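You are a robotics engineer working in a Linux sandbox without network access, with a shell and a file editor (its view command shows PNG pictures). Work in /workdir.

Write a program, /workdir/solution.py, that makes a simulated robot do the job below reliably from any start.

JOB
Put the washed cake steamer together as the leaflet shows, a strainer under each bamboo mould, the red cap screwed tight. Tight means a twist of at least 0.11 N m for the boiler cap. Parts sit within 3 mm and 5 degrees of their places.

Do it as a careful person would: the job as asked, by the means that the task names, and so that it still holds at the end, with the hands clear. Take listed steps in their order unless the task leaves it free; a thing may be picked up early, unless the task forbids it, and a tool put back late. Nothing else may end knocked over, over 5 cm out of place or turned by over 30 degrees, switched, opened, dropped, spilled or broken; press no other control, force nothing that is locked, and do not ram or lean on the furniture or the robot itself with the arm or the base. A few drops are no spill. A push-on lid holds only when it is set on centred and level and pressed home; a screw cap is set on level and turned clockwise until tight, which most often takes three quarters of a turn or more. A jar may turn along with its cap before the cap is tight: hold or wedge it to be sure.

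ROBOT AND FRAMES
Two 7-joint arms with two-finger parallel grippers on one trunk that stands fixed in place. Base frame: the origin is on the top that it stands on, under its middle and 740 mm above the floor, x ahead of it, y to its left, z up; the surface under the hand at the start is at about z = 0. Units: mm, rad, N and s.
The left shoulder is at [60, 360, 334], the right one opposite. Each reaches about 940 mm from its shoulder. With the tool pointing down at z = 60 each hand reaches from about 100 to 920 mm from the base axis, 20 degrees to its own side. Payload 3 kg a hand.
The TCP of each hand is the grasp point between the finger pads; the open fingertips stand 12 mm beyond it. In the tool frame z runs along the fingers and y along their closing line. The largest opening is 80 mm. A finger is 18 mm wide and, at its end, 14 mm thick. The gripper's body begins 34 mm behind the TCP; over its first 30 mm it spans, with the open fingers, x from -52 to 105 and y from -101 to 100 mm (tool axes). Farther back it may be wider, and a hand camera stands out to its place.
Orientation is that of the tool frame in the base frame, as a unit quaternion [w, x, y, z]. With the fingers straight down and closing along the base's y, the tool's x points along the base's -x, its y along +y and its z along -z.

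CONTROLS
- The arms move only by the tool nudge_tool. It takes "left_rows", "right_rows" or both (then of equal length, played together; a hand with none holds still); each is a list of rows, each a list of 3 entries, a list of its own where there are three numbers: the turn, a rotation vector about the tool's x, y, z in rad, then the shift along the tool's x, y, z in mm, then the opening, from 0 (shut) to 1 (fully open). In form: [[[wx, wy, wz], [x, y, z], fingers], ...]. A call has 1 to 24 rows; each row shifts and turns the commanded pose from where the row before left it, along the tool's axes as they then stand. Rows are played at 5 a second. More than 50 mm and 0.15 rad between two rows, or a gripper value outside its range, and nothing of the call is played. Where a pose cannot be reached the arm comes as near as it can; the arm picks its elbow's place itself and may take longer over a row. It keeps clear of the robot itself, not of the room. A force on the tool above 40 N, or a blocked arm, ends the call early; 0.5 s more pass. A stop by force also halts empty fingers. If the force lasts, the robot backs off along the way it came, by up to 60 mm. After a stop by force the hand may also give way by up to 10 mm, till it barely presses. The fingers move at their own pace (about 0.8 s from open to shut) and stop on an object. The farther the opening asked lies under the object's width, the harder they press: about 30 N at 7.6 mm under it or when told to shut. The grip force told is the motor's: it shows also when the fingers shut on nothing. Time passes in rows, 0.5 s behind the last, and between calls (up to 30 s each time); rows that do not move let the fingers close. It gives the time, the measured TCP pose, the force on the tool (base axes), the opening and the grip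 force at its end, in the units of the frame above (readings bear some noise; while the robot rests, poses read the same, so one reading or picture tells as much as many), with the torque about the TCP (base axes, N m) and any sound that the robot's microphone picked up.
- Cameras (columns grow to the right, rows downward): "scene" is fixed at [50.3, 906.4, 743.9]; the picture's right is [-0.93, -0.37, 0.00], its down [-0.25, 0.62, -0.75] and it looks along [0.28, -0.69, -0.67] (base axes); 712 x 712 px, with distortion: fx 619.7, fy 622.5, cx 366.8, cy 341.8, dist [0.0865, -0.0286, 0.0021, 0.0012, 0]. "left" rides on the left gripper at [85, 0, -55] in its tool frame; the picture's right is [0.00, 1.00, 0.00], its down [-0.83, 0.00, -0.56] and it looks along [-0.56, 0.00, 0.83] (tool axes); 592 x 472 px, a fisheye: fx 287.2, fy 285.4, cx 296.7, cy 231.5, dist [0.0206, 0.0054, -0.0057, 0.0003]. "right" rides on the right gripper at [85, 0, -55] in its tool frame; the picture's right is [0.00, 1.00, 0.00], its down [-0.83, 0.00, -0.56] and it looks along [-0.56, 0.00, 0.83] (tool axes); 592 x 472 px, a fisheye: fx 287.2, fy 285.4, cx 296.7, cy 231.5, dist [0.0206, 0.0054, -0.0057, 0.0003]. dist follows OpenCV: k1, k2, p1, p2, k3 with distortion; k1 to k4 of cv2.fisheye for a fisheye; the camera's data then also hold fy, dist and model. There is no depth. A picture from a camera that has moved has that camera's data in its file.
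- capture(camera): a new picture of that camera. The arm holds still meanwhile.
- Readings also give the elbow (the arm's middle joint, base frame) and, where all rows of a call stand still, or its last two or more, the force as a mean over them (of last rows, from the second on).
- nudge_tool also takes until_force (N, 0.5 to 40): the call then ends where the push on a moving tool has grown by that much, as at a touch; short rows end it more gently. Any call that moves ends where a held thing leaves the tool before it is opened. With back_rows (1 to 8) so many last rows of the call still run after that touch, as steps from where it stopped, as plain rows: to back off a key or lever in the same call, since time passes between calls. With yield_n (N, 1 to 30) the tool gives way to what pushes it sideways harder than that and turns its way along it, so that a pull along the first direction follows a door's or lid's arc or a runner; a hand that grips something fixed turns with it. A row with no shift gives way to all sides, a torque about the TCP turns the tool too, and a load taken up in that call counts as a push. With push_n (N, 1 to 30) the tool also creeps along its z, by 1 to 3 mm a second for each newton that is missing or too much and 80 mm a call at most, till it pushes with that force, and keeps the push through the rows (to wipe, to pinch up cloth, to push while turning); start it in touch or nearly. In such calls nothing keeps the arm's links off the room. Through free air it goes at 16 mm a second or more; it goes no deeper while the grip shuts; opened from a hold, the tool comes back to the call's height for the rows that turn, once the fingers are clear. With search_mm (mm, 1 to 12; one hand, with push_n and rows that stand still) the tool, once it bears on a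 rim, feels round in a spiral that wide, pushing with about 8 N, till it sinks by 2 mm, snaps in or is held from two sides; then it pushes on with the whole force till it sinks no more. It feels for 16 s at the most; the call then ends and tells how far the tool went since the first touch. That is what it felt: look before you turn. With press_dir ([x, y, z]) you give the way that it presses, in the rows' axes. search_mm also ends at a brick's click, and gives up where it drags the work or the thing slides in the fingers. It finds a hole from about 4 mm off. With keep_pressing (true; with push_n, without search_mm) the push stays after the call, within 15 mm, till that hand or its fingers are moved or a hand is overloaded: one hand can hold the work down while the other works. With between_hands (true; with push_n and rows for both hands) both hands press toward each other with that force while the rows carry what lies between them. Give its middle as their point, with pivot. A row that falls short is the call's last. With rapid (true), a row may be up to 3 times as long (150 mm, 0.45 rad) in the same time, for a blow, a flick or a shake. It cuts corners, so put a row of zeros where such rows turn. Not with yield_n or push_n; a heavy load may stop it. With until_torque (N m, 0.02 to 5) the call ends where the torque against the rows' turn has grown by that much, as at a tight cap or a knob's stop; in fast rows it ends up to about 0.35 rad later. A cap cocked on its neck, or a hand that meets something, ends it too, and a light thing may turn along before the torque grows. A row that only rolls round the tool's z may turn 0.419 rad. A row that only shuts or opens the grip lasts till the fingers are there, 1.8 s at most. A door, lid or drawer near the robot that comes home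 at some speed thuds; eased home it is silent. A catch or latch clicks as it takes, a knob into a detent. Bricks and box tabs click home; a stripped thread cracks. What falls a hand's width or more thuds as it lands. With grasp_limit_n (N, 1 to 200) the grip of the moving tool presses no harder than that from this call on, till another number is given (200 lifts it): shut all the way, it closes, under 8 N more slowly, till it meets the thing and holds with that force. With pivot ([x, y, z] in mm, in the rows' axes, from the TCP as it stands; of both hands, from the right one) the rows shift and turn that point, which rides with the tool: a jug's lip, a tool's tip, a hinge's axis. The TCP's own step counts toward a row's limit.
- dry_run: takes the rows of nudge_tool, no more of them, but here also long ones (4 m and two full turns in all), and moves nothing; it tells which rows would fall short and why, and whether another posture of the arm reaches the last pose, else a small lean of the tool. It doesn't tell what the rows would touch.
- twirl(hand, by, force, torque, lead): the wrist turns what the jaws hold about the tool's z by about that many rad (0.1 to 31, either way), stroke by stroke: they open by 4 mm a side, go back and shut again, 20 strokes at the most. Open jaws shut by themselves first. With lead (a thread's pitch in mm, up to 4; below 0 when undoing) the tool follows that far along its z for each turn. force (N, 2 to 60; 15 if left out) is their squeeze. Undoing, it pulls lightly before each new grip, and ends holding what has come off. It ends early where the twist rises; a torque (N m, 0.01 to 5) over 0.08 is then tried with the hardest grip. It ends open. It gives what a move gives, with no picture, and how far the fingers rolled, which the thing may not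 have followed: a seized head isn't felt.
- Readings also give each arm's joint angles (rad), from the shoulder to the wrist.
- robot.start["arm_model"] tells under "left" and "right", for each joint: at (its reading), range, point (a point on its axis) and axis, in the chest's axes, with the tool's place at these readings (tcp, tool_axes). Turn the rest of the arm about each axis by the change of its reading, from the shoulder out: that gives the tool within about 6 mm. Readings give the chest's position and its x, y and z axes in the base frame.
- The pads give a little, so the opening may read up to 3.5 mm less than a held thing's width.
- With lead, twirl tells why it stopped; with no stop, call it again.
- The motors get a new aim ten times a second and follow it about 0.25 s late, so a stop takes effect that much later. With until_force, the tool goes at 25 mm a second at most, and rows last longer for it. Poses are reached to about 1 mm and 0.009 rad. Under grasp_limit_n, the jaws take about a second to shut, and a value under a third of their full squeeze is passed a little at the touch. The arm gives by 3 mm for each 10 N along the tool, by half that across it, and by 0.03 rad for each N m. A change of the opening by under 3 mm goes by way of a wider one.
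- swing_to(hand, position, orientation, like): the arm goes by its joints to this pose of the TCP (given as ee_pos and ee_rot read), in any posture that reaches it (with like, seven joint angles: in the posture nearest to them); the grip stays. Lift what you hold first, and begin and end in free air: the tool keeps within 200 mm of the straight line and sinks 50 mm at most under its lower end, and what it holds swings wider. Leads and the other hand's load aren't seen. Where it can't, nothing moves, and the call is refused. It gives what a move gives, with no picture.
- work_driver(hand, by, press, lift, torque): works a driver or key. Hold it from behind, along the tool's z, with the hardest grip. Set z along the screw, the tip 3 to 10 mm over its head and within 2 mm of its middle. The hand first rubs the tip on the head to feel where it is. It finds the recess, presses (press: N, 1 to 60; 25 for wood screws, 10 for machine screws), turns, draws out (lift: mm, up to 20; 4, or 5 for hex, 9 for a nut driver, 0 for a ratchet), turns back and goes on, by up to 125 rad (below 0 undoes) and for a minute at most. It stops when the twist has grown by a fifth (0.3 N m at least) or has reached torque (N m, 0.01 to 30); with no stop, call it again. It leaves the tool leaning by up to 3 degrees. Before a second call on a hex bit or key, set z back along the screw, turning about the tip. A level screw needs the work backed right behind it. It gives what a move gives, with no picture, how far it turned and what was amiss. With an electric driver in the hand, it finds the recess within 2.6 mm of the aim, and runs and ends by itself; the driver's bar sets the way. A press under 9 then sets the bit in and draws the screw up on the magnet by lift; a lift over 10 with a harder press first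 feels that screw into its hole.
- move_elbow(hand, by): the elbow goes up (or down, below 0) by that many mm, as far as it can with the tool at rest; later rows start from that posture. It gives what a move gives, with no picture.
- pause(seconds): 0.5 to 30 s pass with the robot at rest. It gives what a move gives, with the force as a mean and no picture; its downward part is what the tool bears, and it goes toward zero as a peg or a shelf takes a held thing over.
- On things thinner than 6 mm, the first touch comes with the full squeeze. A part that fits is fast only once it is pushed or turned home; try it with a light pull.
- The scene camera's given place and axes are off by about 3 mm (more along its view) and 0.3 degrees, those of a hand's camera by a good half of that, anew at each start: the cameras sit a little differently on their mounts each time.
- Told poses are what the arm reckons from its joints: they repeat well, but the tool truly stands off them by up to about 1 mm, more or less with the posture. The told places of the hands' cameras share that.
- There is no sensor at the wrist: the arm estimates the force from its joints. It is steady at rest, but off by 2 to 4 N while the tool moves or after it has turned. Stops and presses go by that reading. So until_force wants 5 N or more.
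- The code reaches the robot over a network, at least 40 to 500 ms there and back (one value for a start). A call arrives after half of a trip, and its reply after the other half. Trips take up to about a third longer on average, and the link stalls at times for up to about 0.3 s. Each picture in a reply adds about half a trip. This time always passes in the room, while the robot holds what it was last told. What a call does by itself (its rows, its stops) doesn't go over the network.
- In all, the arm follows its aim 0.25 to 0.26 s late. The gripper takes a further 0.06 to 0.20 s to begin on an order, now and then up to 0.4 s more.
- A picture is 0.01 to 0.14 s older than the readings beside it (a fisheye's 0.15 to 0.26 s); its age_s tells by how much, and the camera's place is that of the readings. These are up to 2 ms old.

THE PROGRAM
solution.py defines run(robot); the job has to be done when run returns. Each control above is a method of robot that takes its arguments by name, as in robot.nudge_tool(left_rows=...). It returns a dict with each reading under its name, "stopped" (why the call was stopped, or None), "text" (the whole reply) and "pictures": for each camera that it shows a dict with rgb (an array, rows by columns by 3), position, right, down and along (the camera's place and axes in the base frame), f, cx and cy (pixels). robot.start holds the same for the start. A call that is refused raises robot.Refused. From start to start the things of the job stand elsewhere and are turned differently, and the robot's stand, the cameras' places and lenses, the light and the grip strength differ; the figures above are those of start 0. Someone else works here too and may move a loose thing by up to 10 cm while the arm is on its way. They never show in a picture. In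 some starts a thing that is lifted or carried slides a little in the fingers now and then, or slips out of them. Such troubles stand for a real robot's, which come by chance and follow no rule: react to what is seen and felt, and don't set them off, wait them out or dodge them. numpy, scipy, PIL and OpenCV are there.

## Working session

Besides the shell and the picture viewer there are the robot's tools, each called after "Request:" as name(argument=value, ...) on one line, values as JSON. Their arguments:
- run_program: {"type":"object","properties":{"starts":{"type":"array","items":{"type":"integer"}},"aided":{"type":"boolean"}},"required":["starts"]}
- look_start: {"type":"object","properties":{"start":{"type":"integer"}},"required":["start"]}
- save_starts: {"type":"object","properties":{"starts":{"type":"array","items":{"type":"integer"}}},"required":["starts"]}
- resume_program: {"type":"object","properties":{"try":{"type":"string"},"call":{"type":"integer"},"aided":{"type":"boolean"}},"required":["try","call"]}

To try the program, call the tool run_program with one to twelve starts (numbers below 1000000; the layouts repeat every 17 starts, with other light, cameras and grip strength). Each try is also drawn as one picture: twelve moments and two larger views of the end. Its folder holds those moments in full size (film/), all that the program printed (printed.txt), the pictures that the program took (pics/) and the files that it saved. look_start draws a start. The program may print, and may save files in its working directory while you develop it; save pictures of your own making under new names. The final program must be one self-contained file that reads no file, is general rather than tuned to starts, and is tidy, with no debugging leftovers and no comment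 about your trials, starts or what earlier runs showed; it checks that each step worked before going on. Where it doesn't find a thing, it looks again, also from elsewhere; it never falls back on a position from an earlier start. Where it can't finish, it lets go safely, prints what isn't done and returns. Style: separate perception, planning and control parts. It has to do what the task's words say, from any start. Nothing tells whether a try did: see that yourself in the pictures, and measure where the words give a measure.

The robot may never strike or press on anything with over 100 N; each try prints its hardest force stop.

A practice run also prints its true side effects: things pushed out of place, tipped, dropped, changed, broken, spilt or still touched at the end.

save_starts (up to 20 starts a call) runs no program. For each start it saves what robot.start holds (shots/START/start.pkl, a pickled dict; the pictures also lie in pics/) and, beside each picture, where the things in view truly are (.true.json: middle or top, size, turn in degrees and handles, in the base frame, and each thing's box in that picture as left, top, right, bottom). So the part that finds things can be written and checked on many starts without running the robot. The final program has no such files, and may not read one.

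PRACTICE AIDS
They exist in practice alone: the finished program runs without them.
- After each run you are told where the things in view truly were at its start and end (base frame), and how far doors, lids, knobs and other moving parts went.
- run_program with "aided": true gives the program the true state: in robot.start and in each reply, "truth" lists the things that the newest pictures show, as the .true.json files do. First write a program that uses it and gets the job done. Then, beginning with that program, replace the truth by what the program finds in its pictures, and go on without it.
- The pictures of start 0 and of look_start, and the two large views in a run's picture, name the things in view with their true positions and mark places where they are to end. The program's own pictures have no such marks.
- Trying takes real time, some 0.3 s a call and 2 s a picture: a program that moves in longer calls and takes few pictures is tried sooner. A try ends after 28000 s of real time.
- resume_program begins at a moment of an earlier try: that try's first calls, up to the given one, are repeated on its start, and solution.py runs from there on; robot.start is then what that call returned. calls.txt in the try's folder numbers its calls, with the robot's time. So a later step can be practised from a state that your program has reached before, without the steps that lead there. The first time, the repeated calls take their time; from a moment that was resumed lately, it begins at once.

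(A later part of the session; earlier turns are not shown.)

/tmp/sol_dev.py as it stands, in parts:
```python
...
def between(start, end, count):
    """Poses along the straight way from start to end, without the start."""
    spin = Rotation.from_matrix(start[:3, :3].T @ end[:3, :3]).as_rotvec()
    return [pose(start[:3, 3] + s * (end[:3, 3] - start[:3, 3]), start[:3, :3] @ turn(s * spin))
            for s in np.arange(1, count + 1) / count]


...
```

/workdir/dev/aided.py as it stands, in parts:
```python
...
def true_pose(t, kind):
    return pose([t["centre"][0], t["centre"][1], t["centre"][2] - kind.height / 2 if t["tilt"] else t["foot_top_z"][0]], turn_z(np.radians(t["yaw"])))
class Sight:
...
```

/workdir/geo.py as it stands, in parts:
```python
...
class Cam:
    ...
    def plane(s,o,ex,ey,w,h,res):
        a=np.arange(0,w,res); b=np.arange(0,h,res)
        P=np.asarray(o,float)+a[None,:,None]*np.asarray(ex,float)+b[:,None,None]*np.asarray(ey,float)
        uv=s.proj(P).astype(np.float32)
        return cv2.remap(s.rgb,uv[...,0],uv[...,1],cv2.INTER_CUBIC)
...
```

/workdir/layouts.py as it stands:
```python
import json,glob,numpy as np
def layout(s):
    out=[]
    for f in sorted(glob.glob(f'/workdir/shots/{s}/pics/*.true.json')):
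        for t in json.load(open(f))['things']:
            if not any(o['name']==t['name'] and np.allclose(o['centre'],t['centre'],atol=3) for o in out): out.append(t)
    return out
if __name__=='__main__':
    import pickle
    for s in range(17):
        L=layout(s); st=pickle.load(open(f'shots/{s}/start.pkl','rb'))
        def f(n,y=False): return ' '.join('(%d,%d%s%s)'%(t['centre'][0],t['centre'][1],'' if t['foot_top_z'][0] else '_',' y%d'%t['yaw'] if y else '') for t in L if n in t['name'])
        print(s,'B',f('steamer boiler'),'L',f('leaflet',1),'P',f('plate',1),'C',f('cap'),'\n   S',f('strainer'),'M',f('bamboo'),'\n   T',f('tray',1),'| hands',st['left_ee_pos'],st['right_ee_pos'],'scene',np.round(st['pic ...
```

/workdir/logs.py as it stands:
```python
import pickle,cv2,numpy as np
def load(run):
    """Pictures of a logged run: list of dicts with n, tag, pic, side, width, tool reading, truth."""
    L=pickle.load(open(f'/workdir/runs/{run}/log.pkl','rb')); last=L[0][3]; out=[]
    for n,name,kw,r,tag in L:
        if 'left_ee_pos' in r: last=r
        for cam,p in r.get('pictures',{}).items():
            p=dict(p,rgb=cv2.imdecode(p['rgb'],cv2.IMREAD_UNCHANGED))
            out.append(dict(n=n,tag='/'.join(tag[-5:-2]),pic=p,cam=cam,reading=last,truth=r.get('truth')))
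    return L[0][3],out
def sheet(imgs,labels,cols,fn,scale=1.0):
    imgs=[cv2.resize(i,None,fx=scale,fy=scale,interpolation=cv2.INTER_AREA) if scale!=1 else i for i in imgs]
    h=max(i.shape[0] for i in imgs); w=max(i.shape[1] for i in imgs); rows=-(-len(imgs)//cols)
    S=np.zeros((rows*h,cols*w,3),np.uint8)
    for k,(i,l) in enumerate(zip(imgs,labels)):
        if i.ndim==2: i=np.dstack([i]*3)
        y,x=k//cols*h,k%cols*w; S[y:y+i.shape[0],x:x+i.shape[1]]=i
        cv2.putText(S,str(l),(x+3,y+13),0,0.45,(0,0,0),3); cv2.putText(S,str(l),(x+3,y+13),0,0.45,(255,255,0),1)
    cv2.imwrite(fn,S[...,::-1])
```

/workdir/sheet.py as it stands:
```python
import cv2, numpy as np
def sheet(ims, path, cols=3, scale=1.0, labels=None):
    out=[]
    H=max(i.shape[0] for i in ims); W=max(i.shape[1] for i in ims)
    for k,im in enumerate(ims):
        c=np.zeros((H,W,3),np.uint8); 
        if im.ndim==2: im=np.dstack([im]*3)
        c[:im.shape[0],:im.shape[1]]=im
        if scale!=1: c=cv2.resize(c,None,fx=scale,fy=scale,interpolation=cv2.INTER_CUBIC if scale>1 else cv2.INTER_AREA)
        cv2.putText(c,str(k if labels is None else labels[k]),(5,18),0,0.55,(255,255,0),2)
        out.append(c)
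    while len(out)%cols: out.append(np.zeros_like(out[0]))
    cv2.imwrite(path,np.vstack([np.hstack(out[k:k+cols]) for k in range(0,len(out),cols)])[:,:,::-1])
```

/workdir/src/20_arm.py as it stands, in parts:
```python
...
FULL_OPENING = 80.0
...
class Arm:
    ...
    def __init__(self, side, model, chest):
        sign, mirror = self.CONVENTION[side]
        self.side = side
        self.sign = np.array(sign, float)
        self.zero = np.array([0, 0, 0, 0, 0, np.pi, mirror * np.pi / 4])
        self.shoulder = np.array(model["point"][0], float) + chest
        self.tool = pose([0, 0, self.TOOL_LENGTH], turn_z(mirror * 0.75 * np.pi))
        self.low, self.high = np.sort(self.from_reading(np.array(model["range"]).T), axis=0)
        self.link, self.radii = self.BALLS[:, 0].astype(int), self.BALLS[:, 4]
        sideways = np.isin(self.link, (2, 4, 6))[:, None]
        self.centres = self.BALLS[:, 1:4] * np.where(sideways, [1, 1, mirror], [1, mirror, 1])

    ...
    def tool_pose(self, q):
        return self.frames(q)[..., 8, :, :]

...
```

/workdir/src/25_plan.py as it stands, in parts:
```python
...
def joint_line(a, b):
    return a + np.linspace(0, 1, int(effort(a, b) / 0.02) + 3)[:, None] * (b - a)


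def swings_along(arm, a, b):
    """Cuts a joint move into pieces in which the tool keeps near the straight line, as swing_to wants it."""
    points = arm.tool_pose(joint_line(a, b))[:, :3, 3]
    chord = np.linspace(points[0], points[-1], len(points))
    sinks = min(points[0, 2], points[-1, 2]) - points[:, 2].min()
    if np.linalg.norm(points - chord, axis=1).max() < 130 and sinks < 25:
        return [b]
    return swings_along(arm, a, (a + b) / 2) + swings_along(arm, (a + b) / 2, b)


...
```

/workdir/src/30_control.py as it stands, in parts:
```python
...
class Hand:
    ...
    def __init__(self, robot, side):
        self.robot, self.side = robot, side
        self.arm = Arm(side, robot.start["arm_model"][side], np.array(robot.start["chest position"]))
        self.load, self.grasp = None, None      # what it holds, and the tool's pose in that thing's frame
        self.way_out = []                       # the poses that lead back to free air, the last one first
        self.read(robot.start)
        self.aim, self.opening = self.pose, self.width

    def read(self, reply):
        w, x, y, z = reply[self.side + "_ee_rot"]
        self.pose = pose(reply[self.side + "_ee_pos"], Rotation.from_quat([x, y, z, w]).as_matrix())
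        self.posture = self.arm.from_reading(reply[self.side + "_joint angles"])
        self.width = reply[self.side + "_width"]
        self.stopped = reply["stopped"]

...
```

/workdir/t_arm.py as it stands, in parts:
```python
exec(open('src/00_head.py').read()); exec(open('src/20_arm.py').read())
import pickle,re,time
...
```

```bash
cd /workdir && python3 - <<'E'
s=open('src/20_arm.py').read()
s=s.replace('''        self.link, self.radii =''','''        self.high[5] = np.pi        # a loaded arm does not swing through the stretched wrist
        self.link, self.radii =''')
open('src/20_arm.py','w').write(s)
s=open('src/25_plan.py').read()
s=s.replace('''    points = arm.tool_pose(joint_line(a, b))[:, :3, 3]
    chord = np.linspace(points[0], points[-1], len(points))
    sinks = min(points[0, 2], points[-1, 2]) - points[:, 2].min()
    if np.linalg.norm(points - chord, axis=1).max() < 130 and sinks < 25:
        return [b]''','''    tools = arm.tool_pose(joint_line(a, b))
    straight = np.array([tools[0], *between(tools[0], tools[-1], len(tools) - 1)])
    tilts, strays = np.linalg.norm((tools - straight)[:, :3, 2:], axis=1).max(0)
    sinks = straight[:, 2, 3].min() - tools[:, 2, 3].min()
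    if strays < 130 and tilts < 0.25 and sinks < 25:
        return [b]''')
open('src/25_plan.py','w').write(s)
s=open('src/30_control.py').read()
s=s.replace("self.aim, self.opening = self.pose, self.width\n\n    def read","self.aim, self.opening = self.pose, FULL_OPENING\n\n    def read")
open('src/30_control.py','w').write(s)
E
export OMP_NUM_THREADS=1 OPENBLAS_NUM_THREADS=1; (python3 fake.py 0 1 2 3 4 5 6 7 8 > /tmp/f1.txt 2>&1 & python3 fake.py 9 10 11 12 13 14 15 16 > /tmp/f2.txt 2>&1; wait; cat /tmp/f1.txt /tmp/f2.txt)
python3 - <<'E'
import logs,glob,cv2
ims=[];lab=[]
for run in sorted(glob.glob('runs/013*'))[:10]+['runs/013_start48','runs/012_start22']:
    st,P=logs.load(run[5:])
    S=[p for p in P if 'survey' in p['tag']]
    ims.append(S[len(ims)%len(S)]['pic']['rgb']); lab.append(run[-2:])
logs.sheet(ims,lab,4,'my/a2.png',0.8)
E
```

```text
0 done [1, 1, 1, 1, 1, 1, 1, 1, 1, 1] calls 195 pics 81 16s
1 done [1, 1, 1, 1, 1, 1, 1, 1, 1, 1] calls 202 pics 81 16s
2 done [1, 1, 1, 1, 1, 1, 1, 1, 1, 1] calls 201 pics 82 14s
3 done [1, 1, 1, 1, 1, 1, 1, 1, 1, 1] calls 191 pics 81 14s
4 done [1, 1, 1, 1, 1, 1, 1, 1, 1, 1] calls 197 pics 81 13s
5 done [1, 1, 1, 1, 1, 1, 1, 1, 1, 1] calls 195 pics 81 12s
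6 done [1, 1, 1, 1, 1, 1, 1, 1, 1, 1] calls 192 pics 81 15s
7 done [1, 1, 1, 1, 1, 1, 1, 1, 1, 1] calls 204 pics 82 15s
8 done [1, 1, 1, 1, 1, 1, 1, 1, 1, 1] calls 190 pics 81 12s
9 done [1, 1, 1, 1, 1, 1, 1, 1, 1, 1] calls 197 pics 82 13s
10 done [1, 1, 1, 1, 1, 1, 1, 1, 1, 1] calls 198 pics 81 13s
11 done [1, 1, 1, 1, 1, 1, 1, 1, 1, 1] calls 199 pics 82 21s
12 done [1, 1, 1, 1, 1, 1, 1, 1, 1, 1] calls 204 pics 82 15s
13 done [1, 1, 1, 1, 1, 1, 1, 1, 1, 1] calls 202 pics 82 24s
14 done [1, 1, 1, 1, 1, 1, 1, 1, 1, 1] calls 203 pics 81 18s
15 done [1, 1, 1, 1, 1, 1, 1, 1, 1, 1] calls 190 pics 81 12s
16 done [1, 1, 1, 1, 1, 1, 1, 1, 1, 1] calls 226 pics 89 19s
```

View /workdir/my/a2.png

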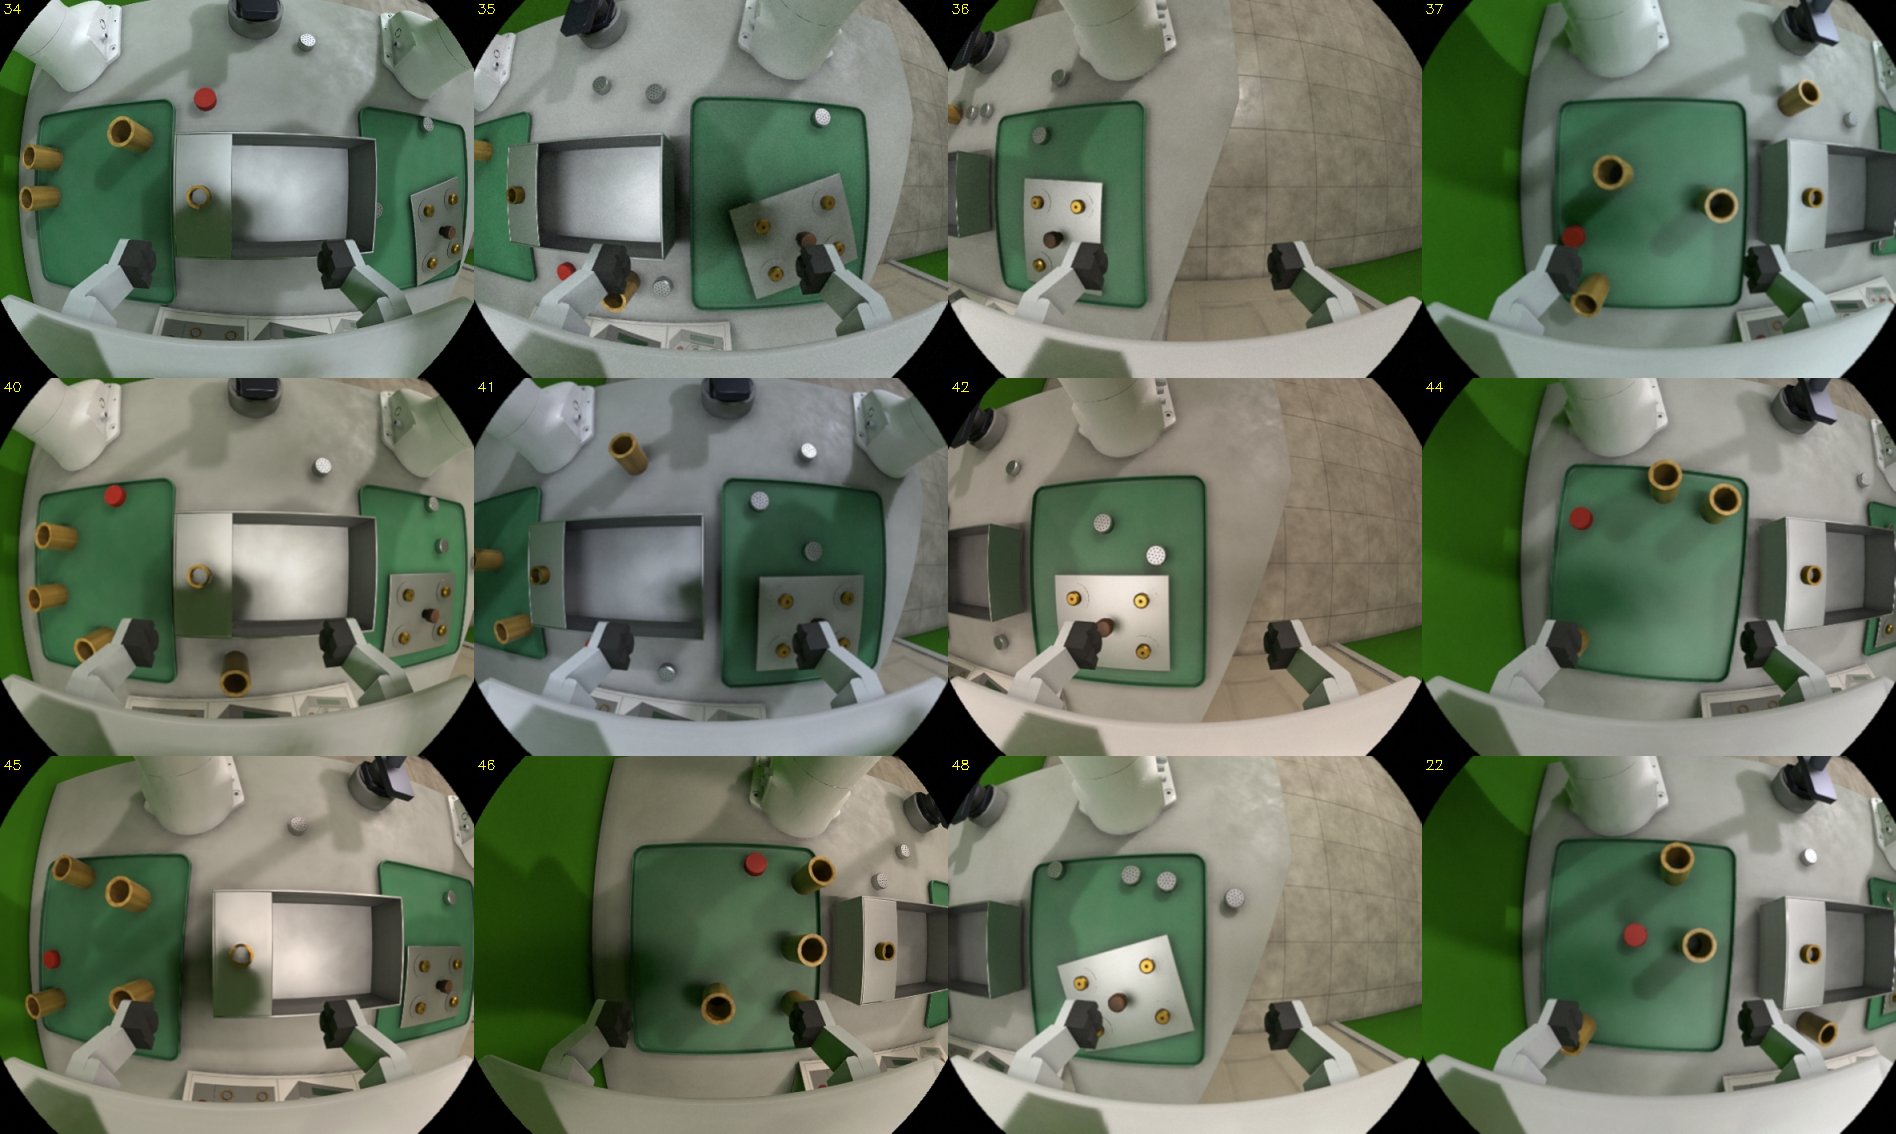

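```bash
cd /workdir && export OMP_NUM_THREADS=1 OPENBLAS_NUM_THREADS=1; python3 - <<'E'
import logs,glob,cv2
st,P=logs.load('013_start42')
for i,p in enumerate(P[:36]): print(i,p['n'],p['tag'],p['cam'],end=' | ')
idx=[8,9,10,11,12,17,19,20,21,22,23,24]
logs.sheet([P[i]['pic']['rgb'] for i in idx],[f"{i} {P[i]['tag']}" for i in idx],4,'my/a3.png',0.8)
E
```

```text
0 0  scene | 1 0  right | 2 0  left | 3 5 run/survey/look_over left | 4 7 run/survey/look_over left | 5 9 run/survey/look_over left | 6 12 run/survey/look_over right | 7 17 run/do/take left | 8 21 run/do/take left | 9 26 do/put/check_load left | 10 28 do/put/check_load left | 11 31 do/put/check_load left | 12 34 run/do/put left | 13 38 run/do/put left | 14 40 run/do/screw left | 15 48 run/do/screw left | 16 50 run/do/screw left | 17 52 run/do/look_over left | 18 55 run/do/look_over right | 19 58 run/do/take right | 20 62 run/do/take right | 21 67 do/put/check_load right | 22 69 do/put/check_load right | 23 72 do/put/check_load right | 24 75 run/do/put right | 25 79 run/do/put right | 26 82 run/do/take right | 27 86 run/do/take right | 28 91 do/put/check_load right | 29 94 do/put/check_load right | 30 97 do/put/check_load right | 31 100 run/do/put right | 32 104 run/do/put right | 33 108 run/do/take right | 34 112 run/do/take right | 35 117 do/put/check_load right | 
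```

View /workdir/my/a3.png

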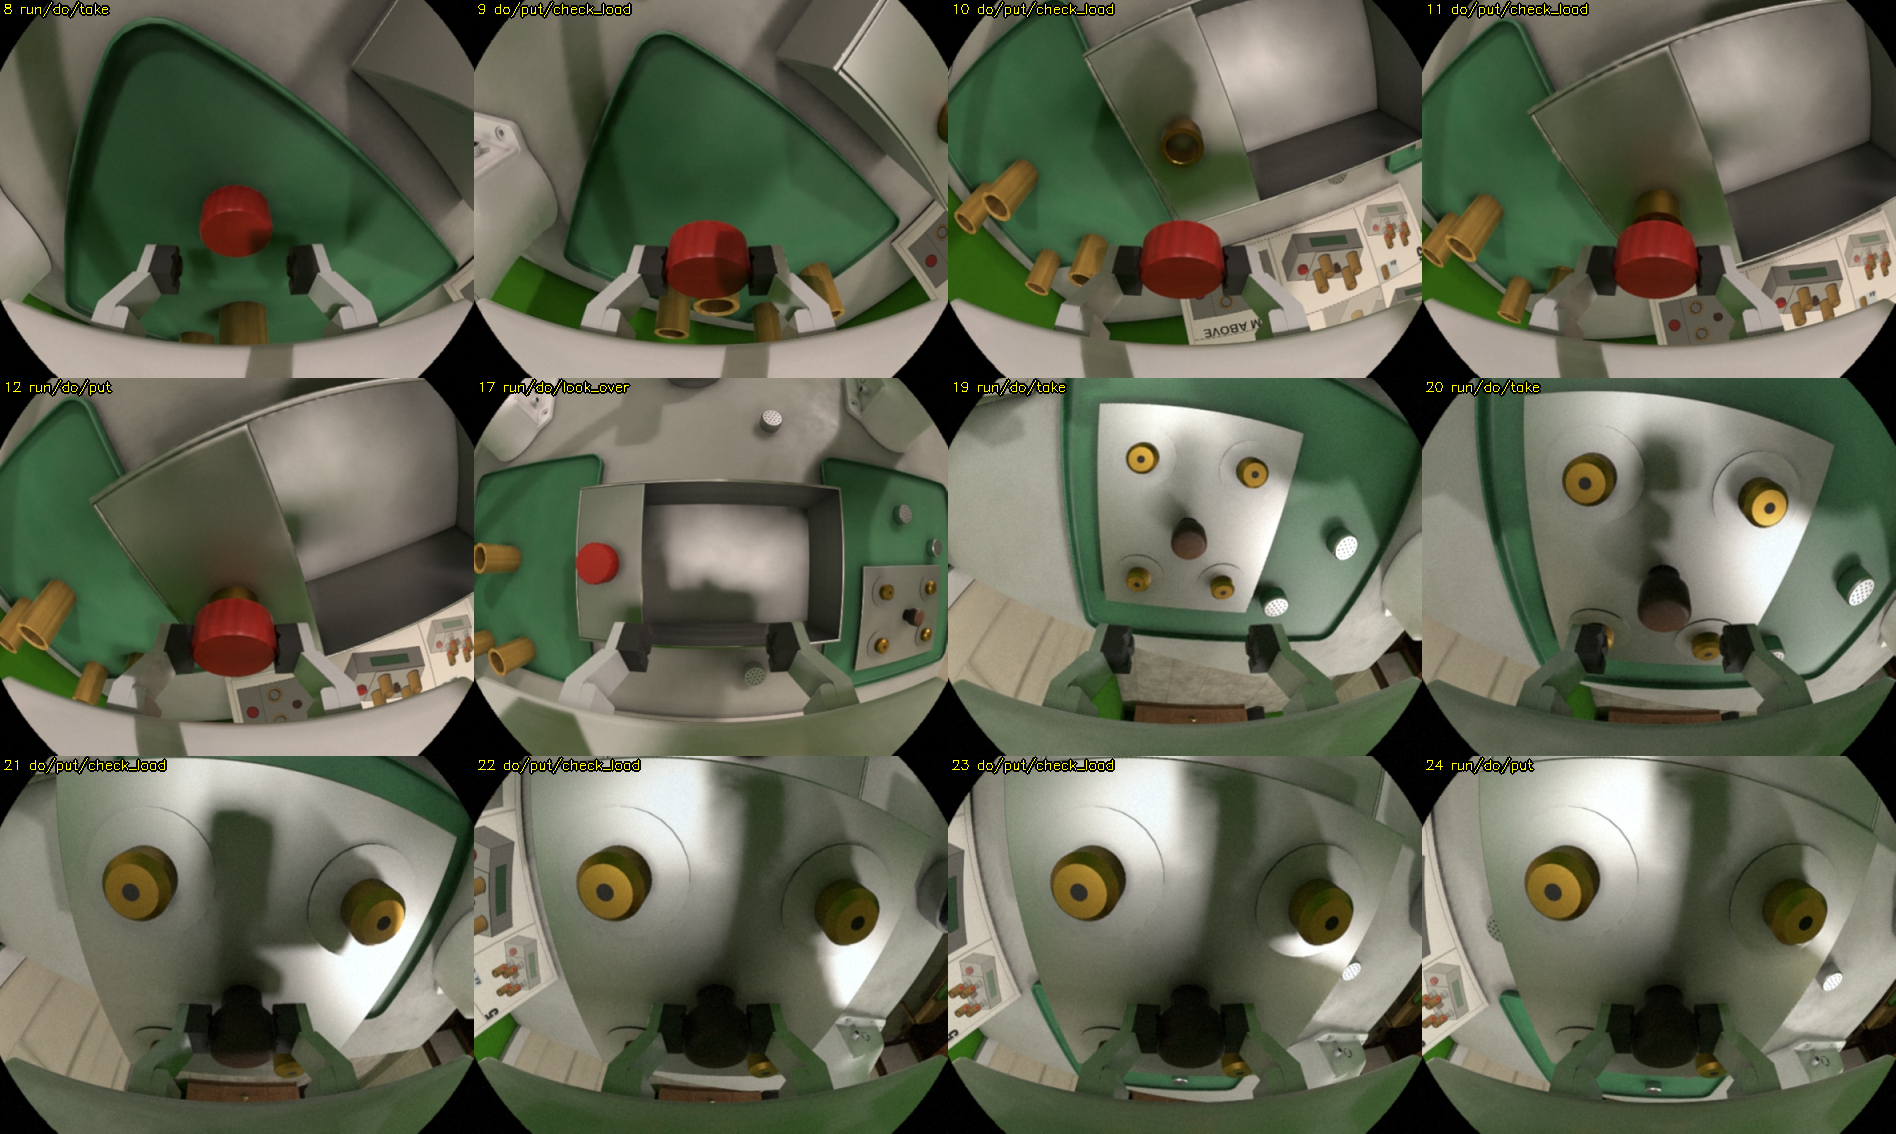

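```bash
cd /workdir && export OMP_NUM_THREADS=1 OPENBLAS_NUM_THREADS=1; python3 - <<'E'
import logs,glob,cv2
st,P=logs.load('013_start42')
idx=[33,34,36,37,39,68,69,71,72,74,-2,-1]
logs.sheet([P[i]['pic']['rgb'] for i in idx],[f"{i} {P[i]['tag']}" for i in idx],4,'my/a3.png',0.8)
E
```

```text
(no output)
```

View /workdir/my/a3.png

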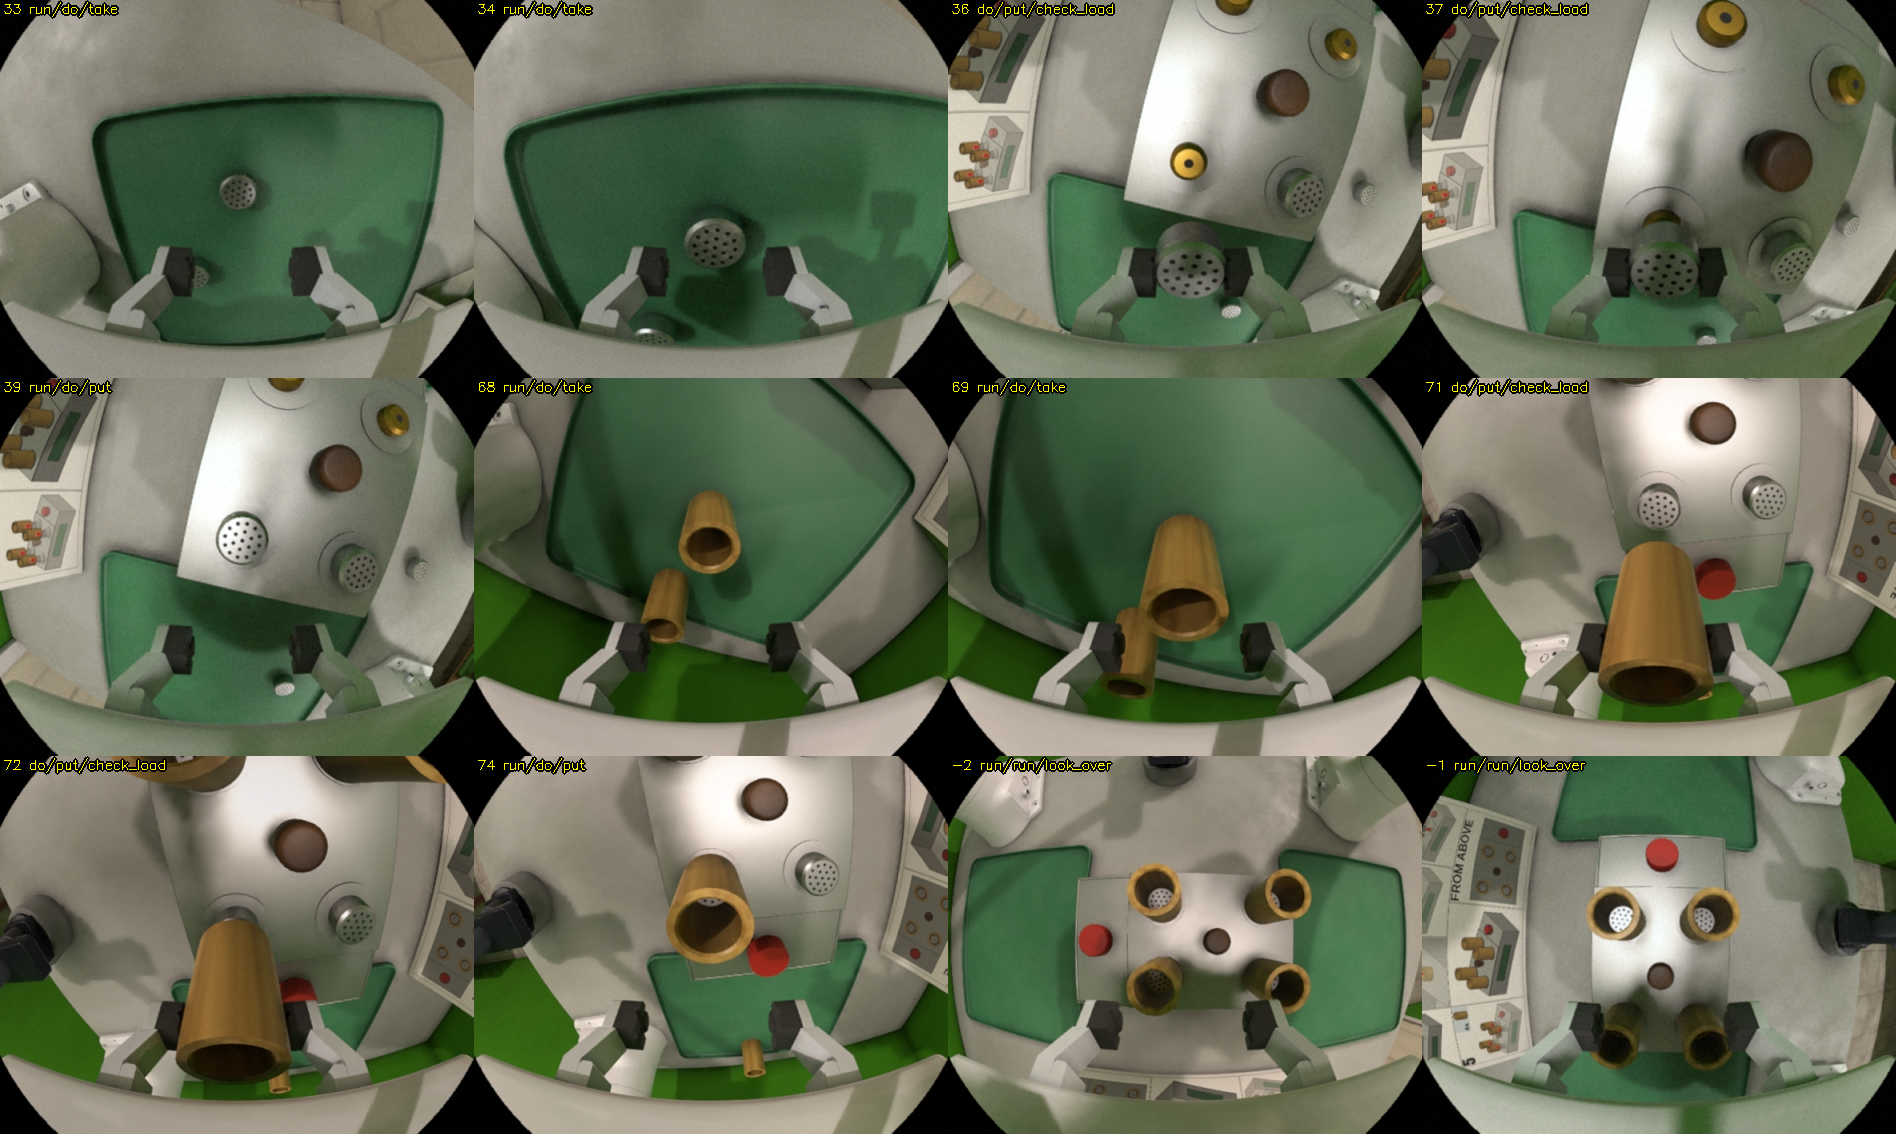

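```bash
cd /workdir && export OMP_NUM_THREADS=1 OPENBLAS_NUM_THREADS=1; cat > m14.py <<'E'
import logs,cv2,numpy as np,pickle,glob
from geo import *
from scipy import ndimage
st,P=logs.load('013_start42')
ims=[];lab=[]
def crop(i,box,s):
    x,y,w,h=box; im=P[i]['pic']['rgb'][y:y+h,x:x+w]; im=(255*(im/255.)**0.7).astype(np.uint8); return cv2.resize(im,None,fx=s,fy=s,interpolation=cv2.INTER_CUBIC)
ims=[crop(35,(215,260,160,130),3.7),crop(9,(215,260,160,130),3.7),crop(10,(240,130,100,82),5.9),crop(21,(110,90,160,130),3.7),crop(71,(170,190,290,236),2.04),crop(2,(120,290,130,106),4.55)]
logs.sheet(ims,range(6),3,'my/a4.png')
# dots
out=[]
for i in (39,32,46,53):
    p=P[i]; c=Cam(p['pic']); ts=[t for t in p['truth'] if 'strainer' in t['name']]; t=min(ts,key=lambda t:np.linalg.norm(np.array(t['centre'])-c.pos))
    z=t['foot_top_z'][1]; im=c.plane([t['centre'][0]-20,t['centre'][1]-20,z],[1,0,0],[0,1,0],40,40,0.1).astype(np.float32).mean(2)
    d=cv2.GaussianBlur(np.log(im),(0,0),22)-cv2.GaussianBlur(np.log(im),(0,0),8)
    m=(d==ndimage.maximum_filter(d,31))&(d>0.08); y,x=np.nonzero(m); q=np.c_[x,y]*0.1-20; q=q[np.hypot(*q.T)<14]; q-=q.mean(0)
    r=np.hypot(*q.T); a=(np.degrees(np.arctan2(q[:,1],q[:,0]))-t['yaw'])%360; o=np.lexsort((a,np.round(r/5)))
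    print(i,len(q),[(round(r[k],1),round(a[k])) for k in o].__repr__().replace('np.float64',''))
E
python3 m14.py
```

```text
39 24 [((3.2), 42), ((3.9), 146), ((6.5), 204), ((2.7), 262), ((5.8), 333), ((9.1), 16), ((8.2), 53), ((8.0), 93), ((8.6), 131), ((9.9), 165), ((11.4), 194), ((8.2), 248), ((7.8), 288), ((11.8), 318), ((10.5), 345), ((13.8), 36), ((13.1), 56), ((12.6), 67), ((12.7), 115), ((13.4), 139), ((12.5), 220), ((13.1), 244), ((13.3), 268), ((12.9), 293)]
32 20 [((0.8), 263), ((4.8), 57), ((5.0), 126), ((5.7), 188), ((6.2), 243), ((6.2), 297), ((5.6), 351), ((10.2), 27), ((10.0), 58), ((9.8), 91), ((10.1), 123), ((10.3), 154), ((10.7), 184), ((11.1), 213), ((11.4), 241), ((11.4), 270), ((11.3), 298), ((10.9), 327), ((10.6), 356), ((14.5), 84)]
46 21 [((7.0), 35), ((4.0), 89), ((6.7), 145), ((2.9), 200), ((7.5), 225), ((6.8), 272), ((3.1), 344), ((11.5), 20), ((9.2), 71), ((9.1), 107), ((11.2), 160), ((9.2), 189), ((7.6), 316), ((9.5), 352), ((13.1), 45), ((14.1), 112), ((13.0), 135), ((13.6), 242), ((13.8), 262), ((13.4), 277), ((12.7), 323)]
53 19 [((0.1), 278), ((5.7), 0), ((5.6), 59), ((5.5), 120), ((5.6), 179), ((5.5), 240), ((5.7), 300), ((10.6), 30), ((10.7), 60), ((10.6), 90), ((10.7), 119), ((10.6), 149), ((10.6), 180), ((10.7), 210), ((10.7), 240), ((10.7), 270), ((10.6), 300), ((10.6), 330), ((10.5), 359)]
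```

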